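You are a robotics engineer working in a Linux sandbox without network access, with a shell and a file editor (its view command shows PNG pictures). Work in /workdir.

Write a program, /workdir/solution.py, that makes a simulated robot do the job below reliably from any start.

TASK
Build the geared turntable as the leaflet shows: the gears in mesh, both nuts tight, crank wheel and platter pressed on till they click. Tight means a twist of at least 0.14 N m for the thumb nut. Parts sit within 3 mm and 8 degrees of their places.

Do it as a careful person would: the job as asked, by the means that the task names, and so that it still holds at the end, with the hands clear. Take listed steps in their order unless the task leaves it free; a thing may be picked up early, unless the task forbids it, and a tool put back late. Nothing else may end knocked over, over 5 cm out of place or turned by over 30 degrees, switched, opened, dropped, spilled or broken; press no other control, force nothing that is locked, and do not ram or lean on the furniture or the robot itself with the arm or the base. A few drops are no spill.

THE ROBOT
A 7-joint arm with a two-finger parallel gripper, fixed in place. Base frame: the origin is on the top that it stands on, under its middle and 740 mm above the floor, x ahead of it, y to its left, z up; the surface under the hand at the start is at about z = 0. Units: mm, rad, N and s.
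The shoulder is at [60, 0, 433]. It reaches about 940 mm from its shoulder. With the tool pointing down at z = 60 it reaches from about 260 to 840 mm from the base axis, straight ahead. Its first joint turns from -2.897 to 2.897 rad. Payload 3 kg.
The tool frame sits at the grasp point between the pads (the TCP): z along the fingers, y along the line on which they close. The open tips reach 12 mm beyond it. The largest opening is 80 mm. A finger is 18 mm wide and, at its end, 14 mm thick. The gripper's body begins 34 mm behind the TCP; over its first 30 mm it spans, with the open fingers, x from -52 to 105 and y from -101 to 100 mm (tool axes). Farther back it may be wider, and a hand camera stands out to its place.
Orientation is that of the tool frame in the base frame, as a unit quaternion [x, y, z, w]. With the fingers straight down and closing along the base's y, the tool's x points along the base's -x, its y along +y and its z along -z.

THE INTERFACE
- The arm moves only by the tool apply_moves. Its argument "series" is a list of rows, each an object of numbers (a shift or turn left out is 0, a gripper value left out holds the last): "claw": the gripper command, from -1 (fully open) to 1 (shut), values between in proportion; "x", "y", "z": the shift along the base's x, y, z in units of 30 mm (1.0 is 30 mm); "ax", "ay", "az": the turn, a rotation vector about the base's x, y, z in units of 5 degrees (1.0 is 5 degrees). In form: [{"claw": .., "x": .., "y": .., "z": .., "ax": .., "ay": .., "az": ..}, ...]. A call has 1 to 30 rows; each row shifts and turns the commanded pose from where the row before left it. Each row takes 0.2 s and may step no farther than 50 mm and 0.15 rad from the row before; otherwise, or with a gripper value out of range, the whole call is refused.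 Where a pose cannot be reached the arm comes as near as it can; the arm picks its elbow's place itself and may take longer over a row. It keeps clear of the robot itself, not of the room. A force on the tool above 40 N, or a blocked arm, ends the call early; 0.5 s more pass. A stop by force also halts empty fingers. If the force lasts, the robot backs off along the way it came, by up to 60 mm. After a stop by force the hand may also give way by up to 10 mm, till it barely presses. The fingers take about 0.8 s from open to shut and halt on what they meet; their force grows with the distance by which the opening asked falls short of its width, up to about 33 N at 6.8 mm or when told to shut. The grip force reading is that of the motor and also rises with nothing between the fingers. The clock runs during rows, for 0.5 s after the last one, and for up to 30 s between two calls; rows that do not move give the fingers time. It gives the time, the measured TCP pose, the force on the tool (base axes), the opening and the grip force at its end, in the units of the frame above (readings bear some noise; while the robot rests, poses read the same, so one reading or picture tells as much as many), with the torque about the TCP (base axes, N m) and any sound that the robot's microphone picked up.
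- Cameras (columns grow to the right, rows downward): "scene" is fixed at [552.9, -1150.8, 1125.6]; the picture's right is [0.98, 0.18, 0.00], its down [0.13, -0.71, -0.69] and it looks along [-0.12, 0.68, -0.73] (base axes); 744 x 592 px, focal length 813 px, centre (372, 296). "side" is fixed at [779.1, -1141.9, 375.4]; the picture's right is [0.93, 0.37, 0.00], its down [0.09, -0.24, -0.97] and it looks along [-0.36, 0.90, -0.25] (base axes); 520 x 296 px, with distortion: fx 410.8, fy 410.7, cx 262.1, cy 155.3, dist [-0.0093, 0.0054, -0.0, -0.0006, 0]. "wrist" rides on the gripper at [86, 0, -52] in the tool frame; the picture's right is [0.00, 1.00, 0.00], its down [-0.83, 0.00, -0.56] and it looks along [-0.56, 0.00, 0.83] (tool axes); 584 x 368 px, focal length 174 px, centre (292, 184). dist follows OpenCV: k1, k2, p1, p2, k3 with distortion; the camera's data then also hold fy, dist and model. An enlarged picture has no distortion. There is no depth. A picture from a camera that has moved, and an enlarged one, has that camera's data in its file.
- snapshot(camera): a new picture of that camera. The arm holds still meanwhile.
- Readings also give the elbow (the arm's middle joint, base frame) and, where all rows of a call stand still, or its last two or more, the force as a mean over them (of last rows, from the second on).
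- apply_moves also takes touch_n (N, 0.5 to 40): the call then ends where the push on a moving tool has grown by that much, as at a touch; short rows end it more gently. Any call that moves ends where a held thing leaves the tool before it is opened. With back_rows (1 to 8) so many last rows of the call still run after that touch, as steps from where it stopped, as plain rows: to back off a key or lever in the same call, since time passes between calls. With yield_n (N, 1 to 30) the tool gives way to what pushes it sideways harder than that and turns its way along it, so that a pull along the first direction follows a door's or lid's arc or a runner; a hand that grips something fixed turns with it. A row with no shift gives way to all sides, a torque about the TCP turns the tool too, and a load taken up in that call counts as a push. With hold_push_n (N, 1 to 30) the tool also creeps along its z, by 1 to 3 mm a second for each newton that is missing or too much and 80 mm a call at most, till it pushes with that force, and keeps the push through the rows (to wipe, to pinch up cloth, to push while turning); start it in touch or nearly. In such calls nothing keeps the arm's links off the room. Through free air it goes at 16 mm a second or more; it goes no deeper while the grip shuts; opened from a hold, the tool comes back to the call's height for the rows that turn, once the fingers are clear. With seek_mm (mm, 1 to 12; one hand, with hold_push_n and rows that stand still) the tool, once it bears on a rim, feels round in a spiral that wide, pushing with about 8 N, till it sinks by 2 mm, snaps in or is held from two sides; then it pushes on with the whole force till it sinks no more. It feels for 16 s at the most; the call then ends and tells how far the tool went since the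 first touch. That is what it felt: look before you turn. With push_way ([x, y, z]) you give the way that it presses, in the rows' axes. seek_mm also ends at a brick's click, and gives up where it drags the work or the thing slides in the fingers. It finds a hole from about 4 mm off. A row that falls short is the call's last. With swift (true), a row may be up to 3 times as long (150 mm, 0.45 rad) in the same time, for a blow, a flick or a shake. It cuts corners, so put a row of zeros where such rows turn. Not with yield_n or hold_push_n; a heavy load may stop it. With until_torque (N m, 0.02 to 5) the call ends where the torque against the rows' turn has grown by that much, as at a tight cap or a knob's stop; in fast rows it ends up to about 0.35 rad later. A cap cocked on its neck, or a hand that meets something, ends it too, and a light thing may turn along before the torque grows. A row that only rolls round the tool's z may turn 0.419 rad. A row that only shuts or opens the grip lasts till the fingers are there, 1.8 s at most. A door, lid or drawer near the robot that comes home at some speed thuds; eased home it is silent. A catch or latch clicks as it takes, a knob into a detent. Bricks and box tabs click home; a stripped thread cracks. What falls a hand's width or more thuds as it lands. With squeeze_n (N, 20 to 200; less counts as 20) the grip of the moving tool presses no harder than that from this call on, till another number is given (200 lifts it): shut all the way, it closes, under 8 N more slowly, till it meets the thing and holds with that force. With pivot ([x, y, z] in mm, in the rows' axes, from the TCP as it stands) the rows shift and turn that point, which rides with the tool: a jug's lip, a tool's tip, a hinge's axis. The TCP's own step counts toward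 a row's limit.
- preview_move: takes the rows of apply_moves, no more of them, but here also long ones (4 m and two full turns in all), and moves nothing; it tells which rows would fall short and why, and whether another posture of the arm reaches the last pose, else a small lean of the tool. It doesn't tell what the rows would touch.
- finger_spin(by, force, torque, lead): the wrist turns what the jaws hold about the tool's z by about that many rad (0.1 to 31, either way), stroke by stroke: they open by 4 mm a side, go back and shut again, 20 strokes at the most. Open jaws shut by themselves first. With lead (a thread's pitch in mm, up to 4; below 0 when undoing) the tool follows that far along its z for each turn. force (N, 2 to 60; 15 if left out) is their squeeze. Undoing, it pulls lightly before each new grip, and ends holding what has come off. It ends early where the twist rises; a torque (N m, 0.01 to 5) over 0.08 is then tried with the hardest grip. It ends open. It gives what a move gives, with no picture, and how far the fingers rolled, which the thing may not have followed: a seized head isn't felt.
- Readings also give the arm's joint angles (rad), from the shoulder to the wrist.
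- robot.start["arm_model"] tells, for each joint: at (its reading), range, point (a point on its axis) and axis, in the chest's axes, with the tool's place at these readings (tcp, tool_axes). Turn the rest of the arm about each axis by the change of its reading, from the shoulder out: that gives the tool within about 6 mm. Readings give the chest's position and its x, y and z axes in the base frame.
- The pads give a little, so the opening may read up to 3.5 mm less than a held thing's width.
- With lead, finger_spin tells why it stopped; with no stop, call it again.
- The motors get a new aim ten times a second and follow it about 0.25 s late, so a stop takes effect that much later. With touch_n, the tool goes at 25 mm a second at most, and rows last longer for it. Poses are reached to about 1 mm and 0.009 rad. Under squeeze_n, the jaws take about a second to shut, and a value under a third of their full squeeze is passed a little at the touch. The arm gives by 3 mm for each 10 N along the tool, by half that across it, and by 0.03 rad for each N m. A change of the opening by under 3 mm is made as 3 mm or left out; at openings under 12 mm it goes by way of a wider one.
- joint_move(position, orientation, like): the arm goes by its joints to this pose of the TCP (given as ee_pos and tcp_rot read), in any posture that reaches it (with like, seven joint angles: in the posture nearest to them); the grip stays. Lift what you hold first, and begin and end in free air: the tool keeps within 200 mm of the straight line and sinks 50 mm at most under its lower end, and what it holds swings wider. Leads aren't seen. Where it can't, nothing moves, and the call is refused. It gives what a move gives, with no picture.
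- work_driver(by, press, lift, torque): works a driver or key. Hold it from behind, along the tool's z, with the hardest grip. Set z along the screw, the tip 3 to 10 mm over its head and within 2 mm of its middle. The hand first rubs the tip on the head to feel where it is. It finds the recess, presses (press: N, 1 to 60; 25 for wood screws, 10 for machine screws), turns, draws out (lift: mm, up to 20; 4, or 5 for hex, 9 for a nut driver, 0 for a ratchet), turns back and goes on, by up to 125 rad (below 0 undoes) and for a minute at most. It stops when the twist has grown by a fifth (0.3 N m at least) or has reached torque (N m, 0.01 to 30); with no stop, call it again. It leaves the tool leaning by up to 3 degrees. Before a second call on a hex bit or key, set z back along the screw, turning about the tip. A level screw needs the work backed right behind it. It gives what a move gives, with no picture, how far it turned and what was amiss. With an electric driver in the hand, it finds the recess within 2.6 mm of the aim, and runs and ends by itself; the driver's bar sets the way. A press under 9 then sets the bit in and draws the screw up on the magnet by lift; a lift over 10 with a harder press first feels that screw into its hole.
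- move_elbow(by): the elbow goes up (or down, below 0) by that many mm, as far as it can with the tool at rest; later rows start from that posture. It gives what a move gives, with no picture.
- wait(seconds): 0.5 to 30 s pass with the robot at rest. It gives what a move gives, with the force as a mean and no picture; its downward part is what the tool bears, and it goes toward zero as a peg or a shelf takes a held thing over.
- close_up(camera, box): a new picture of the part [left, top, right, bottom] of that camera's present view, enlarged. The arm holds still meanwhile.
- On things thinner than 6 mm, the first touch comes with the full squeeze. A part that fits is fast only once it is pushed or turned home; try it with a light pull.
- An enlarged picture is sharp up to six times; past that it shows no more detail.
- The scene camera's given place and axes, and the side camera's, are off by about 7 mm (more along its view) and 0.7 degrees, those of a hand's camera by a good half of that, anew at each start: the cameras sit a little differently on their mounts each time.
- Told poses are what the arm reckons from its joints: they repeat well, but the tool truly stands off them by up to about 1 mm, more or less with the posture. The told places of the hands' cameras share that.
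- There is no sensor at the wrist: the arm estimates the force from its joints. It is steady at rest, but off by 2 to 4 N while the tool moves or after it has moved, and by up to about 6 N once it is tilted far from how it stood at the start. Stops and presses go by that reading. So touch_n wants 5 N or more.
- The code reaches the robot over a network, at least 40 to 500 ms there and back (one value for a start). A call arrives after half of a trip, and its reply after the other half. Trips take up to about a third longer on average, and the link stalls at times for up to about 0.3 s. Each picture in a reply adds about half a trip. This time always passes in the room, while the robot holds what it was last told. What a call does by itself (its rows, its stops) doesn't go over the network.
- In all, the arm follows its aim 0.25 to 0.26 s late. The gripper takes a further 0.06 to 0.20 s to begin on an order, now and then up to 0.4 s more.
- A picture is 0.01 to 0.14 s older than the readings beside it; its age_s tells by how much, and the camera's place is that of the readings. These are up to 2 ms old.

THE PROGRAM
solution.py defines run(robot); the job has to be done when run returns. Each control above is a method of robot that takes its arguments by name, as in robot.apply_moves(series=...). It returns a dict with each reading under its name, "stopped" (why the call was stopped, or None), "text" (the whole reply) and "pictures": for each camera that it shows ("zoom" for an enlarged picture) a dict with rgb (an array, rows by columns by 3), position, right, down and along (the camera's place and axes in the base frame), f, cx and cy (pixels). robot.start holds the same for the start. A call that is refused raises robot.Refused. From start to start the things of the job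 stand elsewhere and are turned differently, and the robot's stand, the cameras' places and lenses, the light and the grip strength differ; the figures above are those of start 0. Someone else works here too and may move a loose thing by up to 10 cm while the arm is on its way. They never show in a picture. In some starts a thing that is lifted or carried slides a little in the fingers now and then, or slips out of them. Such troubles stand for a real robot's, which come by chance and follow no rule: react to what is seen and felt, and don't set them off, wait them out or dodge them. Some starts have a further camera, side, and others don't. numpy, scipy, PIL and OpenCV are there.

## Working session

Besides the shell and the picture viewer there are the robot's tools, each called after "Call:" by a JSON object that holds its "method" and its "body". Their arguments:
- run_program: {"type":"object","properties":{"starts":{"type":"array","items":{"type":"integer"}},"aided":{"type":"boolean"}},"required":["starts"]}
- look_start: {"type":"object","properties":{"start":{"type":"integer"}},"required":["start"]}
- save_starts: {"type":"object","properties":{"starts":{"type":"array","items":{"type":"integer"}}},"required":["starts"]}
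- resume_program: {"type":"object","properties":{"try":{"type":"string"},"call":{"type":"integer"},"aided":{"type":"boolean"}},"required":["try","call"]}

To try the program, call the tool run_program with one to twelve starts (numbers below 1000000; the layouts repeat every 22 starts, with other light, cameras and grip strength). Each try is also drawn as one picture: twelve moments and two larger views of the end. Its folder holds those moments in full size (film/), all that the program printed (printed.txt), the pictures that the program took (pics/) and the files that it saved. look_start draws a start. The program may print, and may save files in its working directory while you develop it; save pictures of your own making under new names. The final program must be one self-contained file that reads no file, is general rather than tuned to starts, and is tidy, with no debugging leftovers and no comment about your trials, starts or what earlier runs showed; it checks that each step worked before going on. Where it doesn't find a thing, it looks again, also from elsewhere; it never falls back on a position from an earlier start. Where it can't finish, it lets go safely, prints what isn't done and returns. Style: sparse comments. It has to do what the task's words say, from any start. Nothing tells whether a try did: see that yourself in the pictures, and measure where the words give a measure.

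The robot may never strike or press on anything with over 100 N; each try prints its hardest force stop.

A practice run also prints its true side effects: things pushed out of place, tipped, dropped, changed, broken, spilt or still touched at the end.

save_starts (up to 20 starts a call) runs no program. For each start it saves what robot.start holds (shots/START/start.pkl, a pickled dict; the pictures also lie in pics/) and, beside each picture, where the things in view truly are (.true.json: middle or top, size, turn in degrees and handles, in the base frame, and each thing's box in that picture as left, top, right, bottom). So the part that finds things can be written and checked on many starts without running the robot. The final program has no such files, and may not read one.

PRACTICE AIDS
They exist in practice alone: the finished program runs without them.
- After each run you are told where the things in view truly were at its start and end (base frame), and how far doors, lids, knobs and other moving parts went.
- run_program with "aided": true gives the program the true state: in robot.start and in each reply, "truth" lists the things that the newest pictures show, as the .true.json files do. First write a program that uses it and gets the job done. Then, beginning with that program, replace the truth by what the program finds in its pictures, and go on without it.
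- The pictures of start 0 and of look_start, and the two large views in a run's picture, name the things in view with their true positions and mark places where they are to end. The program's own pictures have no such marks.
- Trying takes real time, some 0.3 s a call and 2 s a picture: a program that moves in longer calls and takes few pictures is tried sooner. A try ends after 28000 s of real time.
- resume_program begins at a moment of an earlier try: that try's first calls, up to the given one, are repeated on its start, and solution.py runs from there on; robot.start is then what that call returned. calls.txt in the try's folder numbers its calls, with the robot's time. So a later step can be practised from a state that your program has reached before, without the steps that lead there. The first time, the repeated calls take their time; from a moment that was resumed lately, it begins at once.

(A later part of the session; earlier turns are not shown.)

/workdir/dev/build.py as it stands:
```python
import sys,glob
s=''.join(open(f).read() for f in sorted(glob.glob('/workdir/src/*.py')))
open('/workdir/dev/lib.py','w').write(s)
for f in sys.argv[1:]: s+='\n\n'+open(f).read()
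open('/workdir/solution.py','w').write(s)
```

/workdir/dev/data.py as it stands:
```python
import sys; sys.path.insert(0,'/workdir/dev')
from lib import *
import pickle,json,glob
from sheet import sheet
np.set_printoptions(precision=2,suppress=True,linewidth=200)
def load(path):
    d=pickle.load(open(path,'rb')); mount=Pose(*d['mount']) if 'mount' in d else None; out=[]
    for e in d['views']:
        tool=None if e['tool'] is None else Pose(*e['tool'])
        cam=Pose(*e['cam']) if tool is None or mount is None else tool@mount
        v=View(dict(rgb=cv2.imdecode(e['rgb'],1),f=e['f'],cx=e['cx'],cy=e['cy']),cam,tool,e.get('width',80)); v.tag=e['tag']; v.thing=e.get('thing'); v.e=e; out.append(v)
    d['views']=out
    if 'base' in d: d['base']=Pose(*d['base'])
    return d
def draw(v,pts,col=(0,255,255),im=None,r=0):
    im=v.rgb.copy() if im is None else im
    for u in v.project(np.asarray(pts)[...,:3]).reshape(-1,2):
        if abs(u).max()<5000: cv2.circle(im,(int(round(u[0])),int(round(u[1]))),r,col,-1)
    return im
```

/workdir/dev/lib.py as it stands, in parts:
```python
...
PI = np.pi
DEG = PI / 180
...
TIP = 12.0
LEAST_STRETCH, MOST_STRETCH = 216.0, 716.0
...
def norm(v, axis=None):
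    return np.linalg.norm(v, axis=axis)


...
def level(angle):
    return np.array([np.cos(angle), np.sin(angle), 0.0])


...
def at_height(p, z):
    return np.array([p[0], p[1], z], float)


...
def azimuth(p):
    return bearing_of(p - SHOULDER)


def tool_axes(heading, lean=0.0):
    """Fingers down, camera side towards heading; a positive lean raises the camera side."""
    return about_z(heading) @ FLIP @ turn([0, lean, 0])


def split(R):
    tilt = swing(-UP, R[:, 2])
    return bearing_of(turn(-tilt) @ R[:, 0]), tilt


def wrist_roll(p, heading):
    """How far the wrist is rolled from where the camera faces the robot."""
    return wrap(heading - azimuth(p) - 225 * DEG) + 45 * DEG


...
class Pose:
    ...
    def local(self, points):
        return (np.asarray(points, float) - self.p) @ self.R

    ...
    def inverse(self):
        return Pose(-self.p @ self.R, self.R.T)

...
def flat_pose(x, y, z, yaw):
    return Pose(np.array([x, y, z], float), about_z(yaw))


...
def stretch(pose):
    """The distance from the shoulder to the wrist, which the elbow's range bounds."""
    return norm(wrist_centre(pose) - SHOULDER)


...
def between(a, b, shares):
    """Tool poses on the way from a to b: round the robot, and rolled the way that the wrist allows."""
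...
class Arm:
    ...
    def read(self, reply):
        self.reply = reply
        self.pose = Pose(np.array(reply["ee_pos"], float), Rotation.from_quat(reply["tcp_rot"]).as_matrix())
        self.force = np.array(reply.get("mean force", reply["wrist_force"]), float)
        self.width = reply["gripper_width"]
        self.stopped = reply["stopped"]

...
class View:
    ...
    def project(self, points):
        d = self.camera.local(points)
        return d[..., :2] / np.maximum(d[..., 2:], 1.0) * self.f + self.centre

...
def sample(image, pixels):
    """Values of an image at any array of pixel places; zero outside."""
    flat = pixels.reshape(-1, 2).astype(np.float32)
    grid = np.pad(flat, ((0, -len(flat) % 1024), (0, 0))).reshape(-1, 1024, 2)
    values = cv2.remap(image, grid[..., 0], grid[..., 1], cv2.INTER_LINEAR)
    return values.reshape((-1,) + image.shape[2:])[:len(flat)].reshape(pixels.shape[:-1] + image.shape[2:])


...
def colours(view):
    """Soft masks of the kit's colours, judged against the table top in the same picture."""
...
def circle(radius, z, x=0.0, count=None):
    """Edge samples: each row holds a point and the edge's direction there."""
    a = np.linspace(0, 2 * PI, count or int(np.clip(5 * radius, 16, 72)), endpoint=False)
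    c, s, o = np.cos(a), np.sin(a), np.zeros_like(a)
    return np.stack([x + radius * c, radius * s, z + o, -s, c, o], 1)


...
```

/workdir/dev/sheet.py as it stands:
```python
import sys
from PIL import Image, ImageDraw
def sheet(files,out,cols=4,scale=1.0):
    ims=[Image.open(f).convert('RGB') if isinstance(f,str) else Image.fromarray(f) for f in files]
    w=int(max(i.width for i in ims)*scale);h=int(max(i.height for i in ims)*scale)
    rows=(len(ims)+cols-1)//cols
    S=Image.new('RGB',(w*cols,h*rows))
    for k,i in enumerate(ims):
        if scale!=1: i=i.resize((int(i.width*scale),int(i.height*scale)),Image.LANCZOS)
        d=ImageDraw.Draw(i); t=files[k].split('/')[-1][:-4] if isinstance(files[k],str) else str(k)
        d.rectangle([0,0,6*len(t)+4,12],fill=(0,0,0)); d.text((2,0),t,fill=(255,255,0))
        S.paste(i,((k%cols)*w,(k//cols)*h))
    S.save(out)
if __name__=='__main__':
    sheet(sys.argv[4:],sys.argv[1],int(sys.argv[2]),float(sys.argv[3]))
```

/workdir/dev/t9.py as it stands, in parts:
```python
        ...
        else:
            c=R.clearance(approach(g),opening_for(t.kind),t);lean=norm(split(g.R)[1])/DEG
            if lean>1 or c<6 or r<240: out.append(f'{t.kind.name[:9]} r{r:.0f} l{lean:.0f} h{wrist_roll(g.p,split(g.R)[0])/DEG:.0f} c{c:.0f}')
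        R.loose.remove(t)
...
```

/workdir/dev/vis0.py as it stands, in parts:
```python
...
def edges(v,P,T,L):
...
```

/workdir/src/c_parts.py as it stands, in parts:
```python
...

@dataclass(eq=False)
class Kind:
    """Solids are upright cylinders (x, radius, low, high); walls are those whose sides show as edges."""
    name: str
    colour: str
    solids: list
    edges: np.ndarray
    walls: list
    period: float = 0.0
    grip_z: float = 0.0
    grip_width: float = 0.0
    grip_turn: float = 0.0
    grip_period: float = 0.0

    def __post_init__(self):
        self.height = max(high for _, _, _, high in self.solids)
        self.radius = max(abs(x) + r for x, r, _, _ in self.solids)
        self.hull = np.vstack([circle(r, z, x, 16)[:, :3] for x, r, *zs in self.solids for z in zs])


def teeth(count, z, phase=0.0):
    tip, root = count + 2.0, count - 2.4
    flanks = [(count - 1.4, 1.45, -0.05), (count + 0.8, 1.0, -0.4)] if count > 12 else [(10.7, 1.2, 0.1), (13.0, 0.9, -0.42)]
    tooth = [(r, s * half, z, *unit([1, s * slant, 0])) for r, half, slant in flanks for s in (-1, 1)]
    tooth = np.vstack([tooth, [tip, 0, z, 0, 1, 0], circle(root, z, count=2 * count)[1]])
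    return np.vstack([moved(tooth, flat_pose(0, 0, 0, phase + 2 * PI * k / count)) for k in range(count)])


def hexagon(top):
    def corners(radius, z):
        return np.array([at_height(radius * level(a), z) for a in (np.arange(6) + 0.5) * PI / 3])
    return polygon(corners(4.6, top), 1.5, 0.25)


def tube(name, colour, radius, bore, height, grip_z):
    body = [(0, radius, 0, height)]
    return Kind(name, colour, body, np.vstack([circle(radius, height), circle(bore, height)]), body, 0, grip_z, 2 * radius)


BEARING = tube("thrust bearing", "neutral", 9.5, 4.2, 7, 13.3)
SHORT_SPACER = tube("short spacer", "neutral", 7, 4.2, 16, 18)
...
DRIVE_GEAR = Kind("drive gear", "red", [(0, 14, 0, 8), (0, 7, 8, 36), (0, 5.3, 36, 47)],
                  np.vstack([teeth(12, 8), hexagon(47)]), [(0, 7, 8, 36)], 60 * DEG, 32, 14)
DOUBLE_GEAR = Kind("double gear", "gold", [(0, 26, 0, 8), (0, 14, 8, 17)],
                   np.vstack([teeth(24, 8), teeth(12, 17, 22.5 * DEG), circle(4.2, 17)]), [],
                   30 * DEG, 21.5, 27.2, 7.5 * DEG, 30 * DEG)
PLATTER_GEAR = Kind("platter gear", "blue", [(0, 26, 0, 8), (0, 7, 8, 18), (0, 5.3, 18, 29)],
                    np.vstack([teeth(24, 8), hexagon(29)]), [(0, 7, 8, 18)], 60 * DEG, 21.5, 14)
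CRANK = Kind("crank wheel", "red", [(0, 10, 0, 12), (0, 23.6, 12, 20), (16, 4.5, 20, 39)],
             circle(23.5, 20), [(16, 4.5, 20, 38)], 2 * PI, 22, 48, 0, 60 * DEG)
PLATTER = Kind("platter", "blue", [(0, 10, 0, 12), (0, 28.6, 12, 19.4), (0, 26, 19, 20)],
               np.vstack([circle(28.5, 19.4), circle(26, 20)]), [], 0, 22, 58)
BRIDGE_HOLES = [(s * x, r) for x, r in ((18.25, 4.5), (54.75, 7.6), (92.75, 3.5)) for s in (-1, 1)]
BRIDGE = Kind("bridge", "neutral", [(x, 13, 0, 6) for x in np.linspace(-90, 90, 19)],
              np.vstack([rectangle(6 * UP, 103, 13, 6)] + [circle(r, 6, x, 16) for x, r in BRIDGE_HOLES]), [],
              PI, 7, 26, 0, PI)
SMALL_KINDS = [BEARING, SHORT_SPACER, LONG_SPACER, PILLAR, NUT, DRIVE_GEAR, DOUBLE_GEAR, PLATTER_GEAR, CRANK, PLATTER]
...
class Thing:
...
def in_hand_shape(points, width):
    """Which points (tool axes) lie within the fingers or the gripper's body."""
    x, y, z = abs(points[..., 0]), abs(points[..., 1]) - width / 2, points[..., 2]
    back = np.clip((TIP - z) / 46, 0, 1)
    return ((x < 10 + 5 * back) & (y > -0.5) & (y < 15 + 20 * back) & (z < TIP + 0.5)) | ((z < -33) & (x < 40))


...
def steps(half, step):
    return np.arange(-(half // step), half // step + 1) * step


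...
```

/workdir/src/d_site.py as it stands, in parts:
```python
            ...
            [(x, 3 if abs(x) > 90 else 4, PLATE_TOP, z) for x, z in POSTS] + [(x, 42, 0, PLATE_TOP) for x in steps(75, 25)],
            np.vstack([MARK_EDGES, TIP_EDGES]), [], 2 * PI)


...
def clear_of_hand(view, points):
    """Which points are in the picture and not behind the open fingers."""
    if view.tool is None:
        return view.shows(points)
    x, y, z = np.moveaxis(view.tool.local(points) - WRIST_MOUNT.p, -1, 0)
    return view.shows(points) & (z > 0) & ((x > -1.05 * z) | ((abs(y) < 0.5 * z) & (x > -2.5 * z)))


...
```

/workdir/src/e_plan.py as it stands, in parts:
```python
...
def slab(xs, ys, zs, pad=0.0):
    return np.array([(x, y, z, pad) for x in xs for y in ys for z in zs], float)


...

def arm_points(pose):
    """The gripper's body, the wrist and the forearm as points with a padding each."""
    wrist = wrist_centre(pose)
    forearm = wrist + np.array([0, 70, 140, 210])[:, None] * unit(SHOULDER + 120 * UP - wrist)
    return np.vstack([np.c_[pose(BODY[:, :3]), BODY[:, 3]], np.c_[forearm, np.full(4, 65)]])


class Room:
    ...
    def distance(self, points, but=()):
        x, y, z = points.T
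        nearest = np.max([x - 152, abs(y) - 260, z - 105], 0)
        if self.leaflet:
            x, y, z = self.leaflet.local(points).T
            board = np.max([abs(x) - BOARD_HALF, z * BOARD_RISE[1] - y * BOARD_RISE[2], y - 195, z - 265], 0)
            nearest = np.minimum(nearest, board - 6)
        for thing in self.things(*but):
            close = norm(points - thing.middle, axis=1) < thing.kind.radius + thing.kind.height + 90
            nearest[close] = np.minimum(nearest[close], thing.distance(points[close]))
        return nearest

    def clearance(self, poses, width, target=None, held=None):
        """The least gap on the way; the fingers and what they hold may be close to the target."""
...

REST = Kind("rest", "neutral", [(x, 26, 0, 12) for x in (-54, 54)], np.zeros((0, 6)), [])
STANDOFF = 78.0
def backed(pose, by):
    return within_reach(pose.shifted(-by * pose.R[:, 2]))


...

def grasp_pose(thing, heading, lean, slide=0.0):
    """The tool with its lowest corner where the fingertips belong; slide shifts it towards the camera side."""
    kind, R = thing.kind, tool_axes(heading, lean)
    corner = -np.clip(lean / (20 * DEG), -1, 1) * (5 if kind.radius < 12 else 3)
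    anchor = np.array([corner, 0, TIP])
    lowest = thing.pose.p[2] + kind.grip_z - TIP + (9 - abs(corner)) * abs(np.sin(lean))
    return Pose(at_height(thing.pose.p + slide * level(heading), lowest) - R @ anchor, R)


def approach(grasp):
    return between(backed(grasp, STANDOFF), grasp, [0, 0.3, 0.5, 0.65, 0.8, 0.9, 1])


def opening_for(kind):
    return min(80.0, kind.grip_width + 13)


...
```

Call:
{"method": "run_program", "body": {"starts": [0], "aided": true}}

```text
start 0: the program ran to its end; ended at 71 s after 173 calls; force stops 0; side effects: none; picture: runs/012_start0/film.png
truly, at the start (base frame, mm): thrust bearing middle [555.0, -379.0, 4.0], turned -173.0 degrees; bridge pillar middle [696.0, -320.0, 18.0], turned -110.0 degrees; thrust bearing middle [480.0, -413.0, 4.0], turned -3.0 degrees; bridge pillar middle [604.0, -370.0, 18.0], turned 149.0 degrees; short spacer middle [364.0, -84.0, 8.0], turned 49.0 degrees; long spacer middle [657.0, -406.0, 13.0], turned 14.0 degrees; drive gear middle [325.0, 25.0, 24.0], turned -24.0 degrees; double gear middle [299.0, -121.0, 9.0], turned -78.0 degrees; double gear middle [311.0, -362.0, 9.0], turned -77.0 degrees; platter gear middle [229.0, -285.0, 15.0], turned 164.0 degrees; gear bridge middle [597.0, -166.0, 15.0], turned -35.0 degrees; thumb nut middle [630.0, -314.0, 6.0], turned -46.0 degrees; thumb nut middle [697.0, -252.0, 6.0], turned -27.0 degrees; crank wheel middle [409.0, -38.0, 20.0], turned -36.0 degrees; platter middle [790.0, -392.0, 10.0], turned 174.0 degrees; leaflet middle [655.0, 35.0, 133.0], turned -51.0 degrees
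truly, at the end (base frame, mm): thrust bearing middle [555.0, -379.0, 4.0], turned -173.0 degrees; bridge pillar middle [696.0, -320.0, 18.0], turned -110.0 degrees; thrust bearing middle [480.0, -413.0, 4.0], turned -3.0 degrees; bridge pillar middle [604.0, -370.0, 18.0], turned 149.0 degrees; short spacer middle [364.0, -84.0, 8.0], turned 49.0 degrees; long spacer middle [657.0, -406.0, 13.0], turned 14.0 degrees; drive gear middle [325.0, 25.0, 24.0], turned -24.0 degrees; double gear middle [299.0, -121.0, 9.0], turned -78.0 degrees; double gear middle [311.0, -362.0, 9.0], turned -77.0 degrees; platter gear middle [229.0, -285.0, 15.0], turned 164.0 degrees; gear bridge middle [597.0, -166.0, 15.0], turned -35.0 degrees; thumb nut middle [630.0, -314.0, 6.0], turned -46.0 degrees; thumb nut middle [697.0, -252.0, 6.0], turned -27.0 degrees; crank wheel middle [409.0, -38.0, 20.0], turned -36.0 degrees; platter middle [790.0, -392.0, 10.0], turned 174.0 degrees; leaflet middle [655.0, 35.0, 133.0], turned -51.0 degrees
True [-0.1 -0.3 -0.2] [0. 0. 0.] [-0.391, -0.22, 0.035, 2.674, -1.066, 0.663, 0.4]
True [ 0.  -0.4 -0.2] [-0. -0.  0.] [-0.297, -0.22, -0.058, 2.674, -1.1, 0.677, -1.147]
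True [-0.1 -0.2 -0.2] [-0.  0. -0.] [-0.468, -0.222, 0.112, 2.676, -1.051, 0.651, 1.965]
front [201, 191, 181, 176, 170]
front0 [131, 131, 166, 176, 171]
left [270, 261, 251, 246, 240]
left2 [270, 261, 251, 246, 240]
would fall short: row 3 (row 3: joint 6 at its end (1 is at the shoulder); short by 58.0 mm and 0.0 rad; no clear posture reaches the last pose from here)
```

```bash
cd /workdir && cat > dev/t11.py <<'E'
from data import *
d=load('runs/012_start0/data.pkl');ims=[]
for k,v in enumerate(d['views']):
    P=Pose(*v.e['pose']);s=2.4
    a,b=np.meshgrid(np.arange(-130,130,1/s),np.arange(-190,40,1/s))
    pts=np.dstack([a,0*a,b]) if k==0 else np.dstack([0*a,a,b])
    im=sample(v.rgb,v.project(P(pts)));im=(255*(im/255.)**0.7).astype(np.uint8)
    for i in range(-120,121,20):
        for j in range(-180,21,20): cv2.circle(im,(int((i+130)*s),int((j+190)*s)),3 if i==j==0 else 1,(255,0,0) if i==0 or j==0 else (0,255,255),-1)
    ims.append(im)
sheet(ims,'pics/a.png',3)
E
python3 dev/t11.py
```

```text
(no output)
```

View /workdir/pics/a.png

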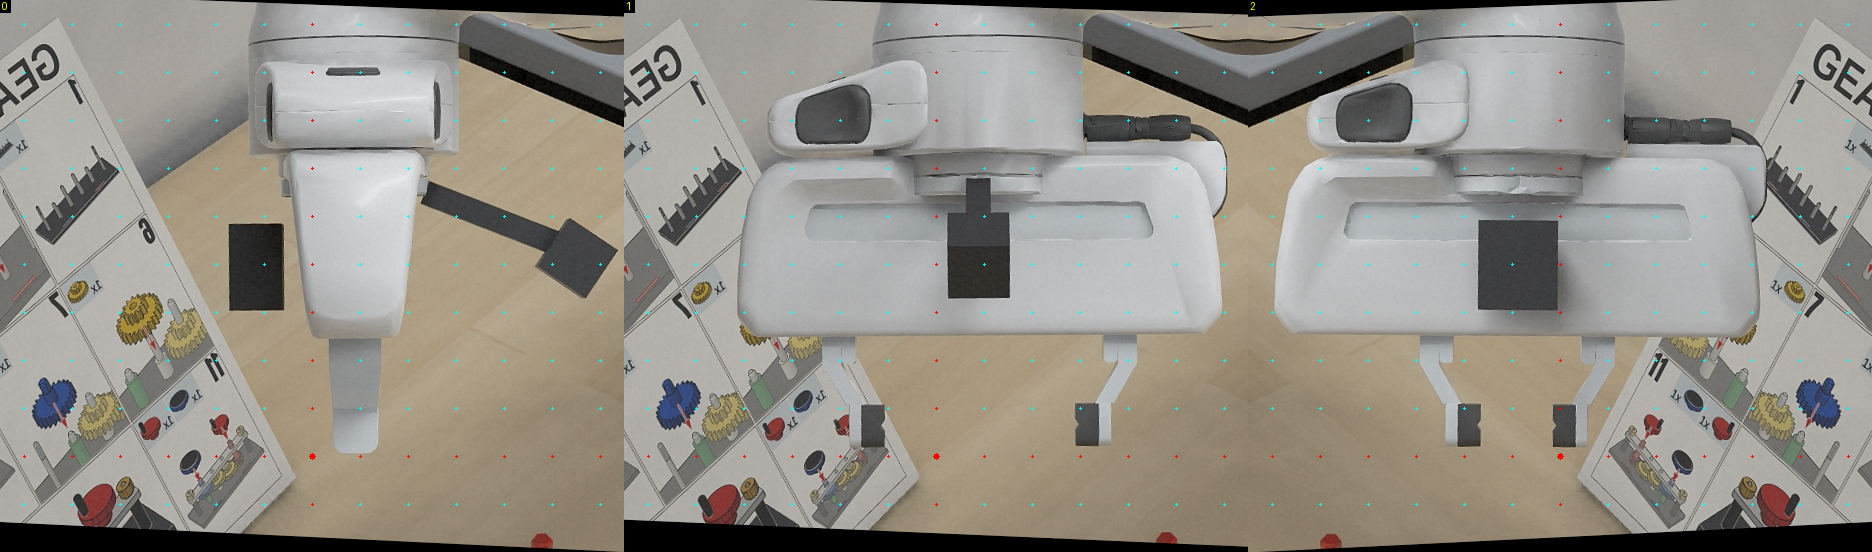

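```bash
cd /workdir && python3 - <<'E'
s=open('src/c_parts.py').read()
old=s[s.index("@dataclass(eq=False)\nclass Kind:"):s.index("    def __post_init__")]
new='''@dataclass
class Grip:
    """Height of the TCP on the part, the part's width there, and the turns and offsets that are allowed."""
    z: float
    width: float
    turn: float = 0.0
    period: float = 0.0
    slides: tuple = (0,)
    shifts: tuple = (0,)
    cost: float = 0.0


@dataclass(eq=False)
class Kind:
    """Solids are upright cylinders (x, radius, low, high); walls are those whose sides show as edges."""
    name: str
    colour: str
    solids: list
    edges: np.ndarray
    walls: list
    period: float
    grips: list

'''
s=s.replace(old,new)
s=s.replace("body, 0, grip_z, 2 * radius)","body, 0,\n                [Grip(grip_z, 2 * radius, slides=(0, -3, 3))])")
s=s.replace("BEARING = tube(","WIDE_SLIDES = (0, -6, 6, -11, 11, -15, 15)\nWHEEL_GRIP = Grip(13.5, 51.6, 7.5 * DEG, 15 * DEG, WIDE_SLIDES, cost=12)\nBEARING = tube(")
s=s.replace("60 * DEG, 32, 14)","60 * DEG, [Grip(32, 14)])")
s=s.replace("30 * DEG, 21.5, 27.2, 7.5 * DEG, 30 * DEG)","30 * DEG, [Grip(21.5, 27.2, 7.5 * DEG, 30 * DEG), WHEEL_GRIP])")
s=s.replace("60 * DEG, 21.5, 14)","60 * DEG, [Grip(21.5, 14), WHEEL_GRIP])")
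s=s.replace("2 * PI, 22, 48, 0, 60 * DEG)","2 * PI, [Grip(22, 48, slides=WIDE_SLIDES)])")
s=s.replace("[], 0, 22, 58)","[], 0, [Grip(22, 58, slides=WIDE_SLIDES)])")
s=s.replace("PI, 7, 26, 0, PI)","PI, [Grip(11, 26, 0, PI, (0, -10, 10, -20, 20), (0, -7, 7, -14, 14))])")
s=s.replace("""    back = np.clip((TIP - z) / 46, 0, 1)
    return ((x < 10 + 5 * back) & (y > -0.5) & (y < 15 + 20 * back) & (z < TIP + 0.5)) | ((z < -33) & (x < 40))""",
"""    out = np.clip(-0.7 * (z + 5), 0, 12)
    return ((x < 10.5) & (y > out - 0.5) & (y < 15.5 + out) & (z < TIP + 0.5)) | ((z < -33) & (x < 22))""")
open('src/c_parts.py','w').write(s)
s=open('src/d_site.py').read()
s=s.replace("[], 2 * PI)\n","[], 2 * PI, [])\n")
open('src/d_site.py','w').write(s)
s=open('src/e_plan.py').read()
old=s[s.index("BODY = "):s.index("def arm_points")]
new='''BODY = np.vstack([slab(np.linspace(-19, 19, 5), np.linspace(-94, 94, 21), [-34]),
                  slab([-21, 0, 21], np.linspace(-101, 101, 21), [-46]),
                  slab([-26, 0, 26], [-102, -50, 50, 102], [-70, -100, -130]),
                  slab([-52, -42, -30], [-16, 0, 16], [-44, -60, -80]),
                  slab([96], [-13, 0, 13], [-50]), slab([75, 109], [-13, 13], [-63, -72]),
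                  slab([50], [0], [-84], 8), slab([0], [0], [-130], 46), slab([0], [0], [-175, -215], 62)])


def finger_points(width):
    rows = []
    for z in (12, 6, 0, -6, -14, -23):
        across = width / 2 + np.array([0, 7, 14.5]) + max(0, -0.7 * (z + 6))
        rows.append(slab([-9, 0, 9], np.r_[across, -across], [z]))
    return np.vstack(rows)


'''
s=s.replace(old,new)
s=s.replace("nearest = np.max([x - 152, abs(y) - 260, z - 105], 0)","nearest = np.max([x - 146, y - 216, -120 - y, z - 102, 66 - z], 0)")
s=s.replace("np.zeros((0, 6)), [])","np.zeros((0, 6)), [], PI, [])")
old=s[s.index("def grasp_pose("):]
new='''@dataclass
class Grasp:
    pose: Pose
    grip: Grip
    opening: float
    plain: bool

    @property
    def way(self):
        return between(backed(self.pose, STANDOFF), self.pose, [0, 0.3, 0.5, 0.65, 0.8, 0.9, 1])


def grasp_on(thing, grip, heading, lean=0.0, slide=0.0, shift=0.0):
    """The lowest corner of the fingers goes where the tips belong; slide is along the pads, shift across them."""
    R = tool_axes(heading, lean)
    corner = -np.clip(lean / (20 * DEG), -1, 1) * (5 if grip.z < 15 else 2)
    height = thing.pose.p[2] + grip.z - TIP + (9 - abs(corner)) * abs(np.sin(lean))
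    anchor = at_height(thing.pose.p + slide * level(heading) + shift * R[:, 1], height)
    plain = lean == 0 and grip.cost == 0 and (abs(slide) < 4 or thing.kind is BRIDGE)
    return Grasp(Pose(anchor - R @ [corner, 0, TIP], R), grip, min(80.0, grip.width + 13 + 2 * abs(shift)), plain)


def grasps(room, thing, now):
    """Grasps that keep clear of everything, the plainest first."""
    radial, roll_now, found = azimuth(thing.pose.p), wrist_roll(now.p, split(now.R)[0]), []
    for grip in thing.kind.grips:
        first = thing.pose.yaw + grip.turn if grip.period else split(now.R)[0]
        for heading, lean, slide, shift in itertools.product(
                first + np.arange(0, 2 * PI - 0.01, grip.period or 15 * DEG), steps(40, 5) * DEG, grip.slides, grip.shifts):
            grasp = grasp_on(thing, grip, heading, lean, slide, shift)
            roll, reach = wrist_roll(grasp.pose.p, heading), stretch(grasp.pose)
            if -103 * DEG < roll < 193 * DEG and LEAST_STRETCH + 1 < reach < MOST_STRETCH:
                cost = grip.cost + 5 * (not grasp.plain) + abs(lean) / (4 * DEG) + (abs(slide) + abs(shift)) / 2
                found.append((cost + abs(roll - roll_now) + max(0, reach - 708) / 2, grasp))
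    ranked = []
    for cost, grasp in sorted(found, key=lambda entry: entry[0]):
        while ranked and ranked[0][0] <= cost:
            yield ranked.pop(0)[1]
        if room.clearance([grasp.pose], grasp.opening, thing) > 0:
            way, held = grasp.way, Thing(thing.kind, grasp.pose.inverse() @ thing.pose)
            gap = min(room.clearance(way, grasp.opening, thing), room.clearance(way[:-3], grasp.grip.width, thing, held))
            bent = norm(way[0].p - grasp.pose([0, 0, -STANDOFF]))
            if gap > 0:
                ranked.append((cost + bent / 8 + 0.2 * max(0, 9 - gap) ** 2, grasp))
                ranked.sort(key=lambda entry: entry[0])
    yield from (grasp for _, grasp in ranked)
'''
s=s.replace(old,new)
open('src/e_plan.py','w').write(s)
s=open('dev/t9.py').read()
s=s.replace("c=R.clearance(approach(g),opening_for(t.kind),t);lean=norm(split(g.R)[1])/DEG","c=R.clearance(g.way,g.opening,t);o=g.pose.local(t.pose.p)[:2].round();g=g.pose;lean=norm(split(g.R)[1])/DEG")
s=s.replace("if lean>1 or c<6 or r<240:","if lean>1 or c<6 or r<240 or t.kind is BRIDGE:").replace("c{c:.0f}')","c{c:.0f}'+(f' o{o}' if t.kind is BRIDGE else ''))")
open('dev/t9.py','w').write(s)
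E
python3 dev/build.py; python3 dev/t9.py
python3 - <<'E'
import sys; sys.path.insert(0,'/workdir/dev')
from data import *
d=load('/workdir/runs/010_start19/data.pkl');L=flat_pose(454,544,0,9*DEG)
for v in d['views']:
    if v.tag in('cell','near','whole'):
        ys=np.arange(-104,-84,1.);P=L(np.array([[(x,y,0) for x in range(-150,150,10)] for y in ys]));ok=clear_of_hand(v,P).all(0)
        if ok.sum()>4: print(v.tag,L.local(v.camera.p).round(),ys[np.argmax(sample(colours(v)['wood'],v.project(P))[:,ok].mean(1)<.5)])
E
```

```text
0 1.4 True (array([-9.,  2.,  0.]), 0) bridge r562 l0 h-17 c9 o[-0.  7.]; platter r829 l25 h0 c25
1 1.8 True  thrust be r787 l15 h52 c11; platter g r212 l0 h111 c11; bridge r520 l0 h-38 c4 o[  0. -14.]; platter r829 l25 h-5 c25
2 1.8 True  thrust be r230 l0 h-3 c10; bridge r613 l0 h38 c15 o[0. 0.]
3 2.1 True  short spa r779 l5 h-1 c13; long spac r786 l10 h-7 c21; drive gea r209 l0 h-20 c17; double ge r196 l15 h1 c17; bridge r568 l0 h-26 c7 o[-0.  7.]; platter r834 l25 h3 c25
4 1.8 True  bridge r547 l0 h-31 c10 o[0. 0.]; crank whe r197 l15 h-1 c11
5 1.4 True  double ge r289 l0 h-53 c4; bridge r524 l0 h-16 c12 o[0. 0.]; thumb nut r829 l35 h39 c0
6 1.5 True  drive gea r219 l0 h12 c14; pillar r830 l25 h0 c15; bridge r575 l0 h-51 c17 o[0. 0.]
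7 1.7 True  double ge r797 l10 h3 c34; bridge r541 l0 h-17 c10 o[-0. -7.]; thumb nut r265 l20 h169 c9; crank whe r777 l5 h3 c15
8 1.4 True  drive gea r827 l20 h7 c15; bridge r529 l0 h19 c5 o[ 0. 14.]; crank whe r848 l30 h-18 c7
9 2.4 True  short spa r214 l0 h-46 c8; long spac r222 l0 h19 c9; platter g r799 l10 h-2 c22; pillar r225 l20 h-18 c8; bridge r442 l0 h-8 c10 o[0. 0.]; crank whe r796 l10 h3 c14
10 1.6 True (array([-5., -1.,  0.]), 0) thrust be r813 l30 h28 c7; bridge r579 l0 h-48 c4 o[ 0. 14.]; thumb nut r792 l10 h-2 c23
11 1.5 True  double ge r199 l15 h-7 c8; bridge r520 l0 h-68 c17 o[0. 0.]
12 1.4 True (array([10., -2.,  0.]), 1) thrust be r789 l10 h1 c36; double ge r267 l15 h161 c9; pillar r792 l10 h-14 c8; bridge r501 l0 h-5 c13 o[0. 0.]
13 1.5 True  double ge r164 l25 h-10 c12; double ge r203 l15 h6 c12; bridge r460 l0 h-41 c23 o[0. 0.]; platter r794 l10 h-2 c32
14 1.4 True  double ge r228 l0 h37 c18; bridge r557 l0 h-11 c23 o[0. 0.]; platter r793 l10 h-7 c32
15 1.6 True (array([ 9., -5.,  0.]), 1) platter g r202 l0 h19 c9; pillar r784 l5 h6 c26; bridge r595 l0 h-35 c5 o[ 0. -7.]
16 1.4 True  double ge r268 l30 h-19 c12; pillar r837 l25 h2 c22; bridge r568 l0 h-57 c10 o[-0.  7.]; platter r795 l10 h5 c32
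17 1.8 True  platter g r200 l0 h-35 c18; bridge r493 l0 h-28 c11 o[0. 0.]; thumb nut r802 l15 h2 c30
18 1.4 True  bridge r497 l0 h-40 c7 o[10.  7.]
19 1.3 True (array([12., -1.,  0.]), -1) bridge r571 l0 h-18 c13 o[0. 0.]; platter r831 l25 h-5 c25
20 1.4 True (array([-7.,  1.,  0.]), 0) double ge r202 l20 h-5 c8; bridge r563 l0 h-38 c10 o[-0. 14.]; thumb nut r798 l15 h-1 c30
21 1.6 True  bridge r513 l0 h-40 c6 o[ -0. -14.]; crank whe r204 l25 h-39 c7
whole [-175. -316.  387.] -91.0
cell [-175. -316.  387.] -92.0
cell [-175. -316.  387.] -93.0
whole [  37. -405.  360.] -91.0
cell [  37. -405.  360.] -92.0
whole [  12. -350.  383.] -90.0
near [ -48. -234.  160.] -92.0
```

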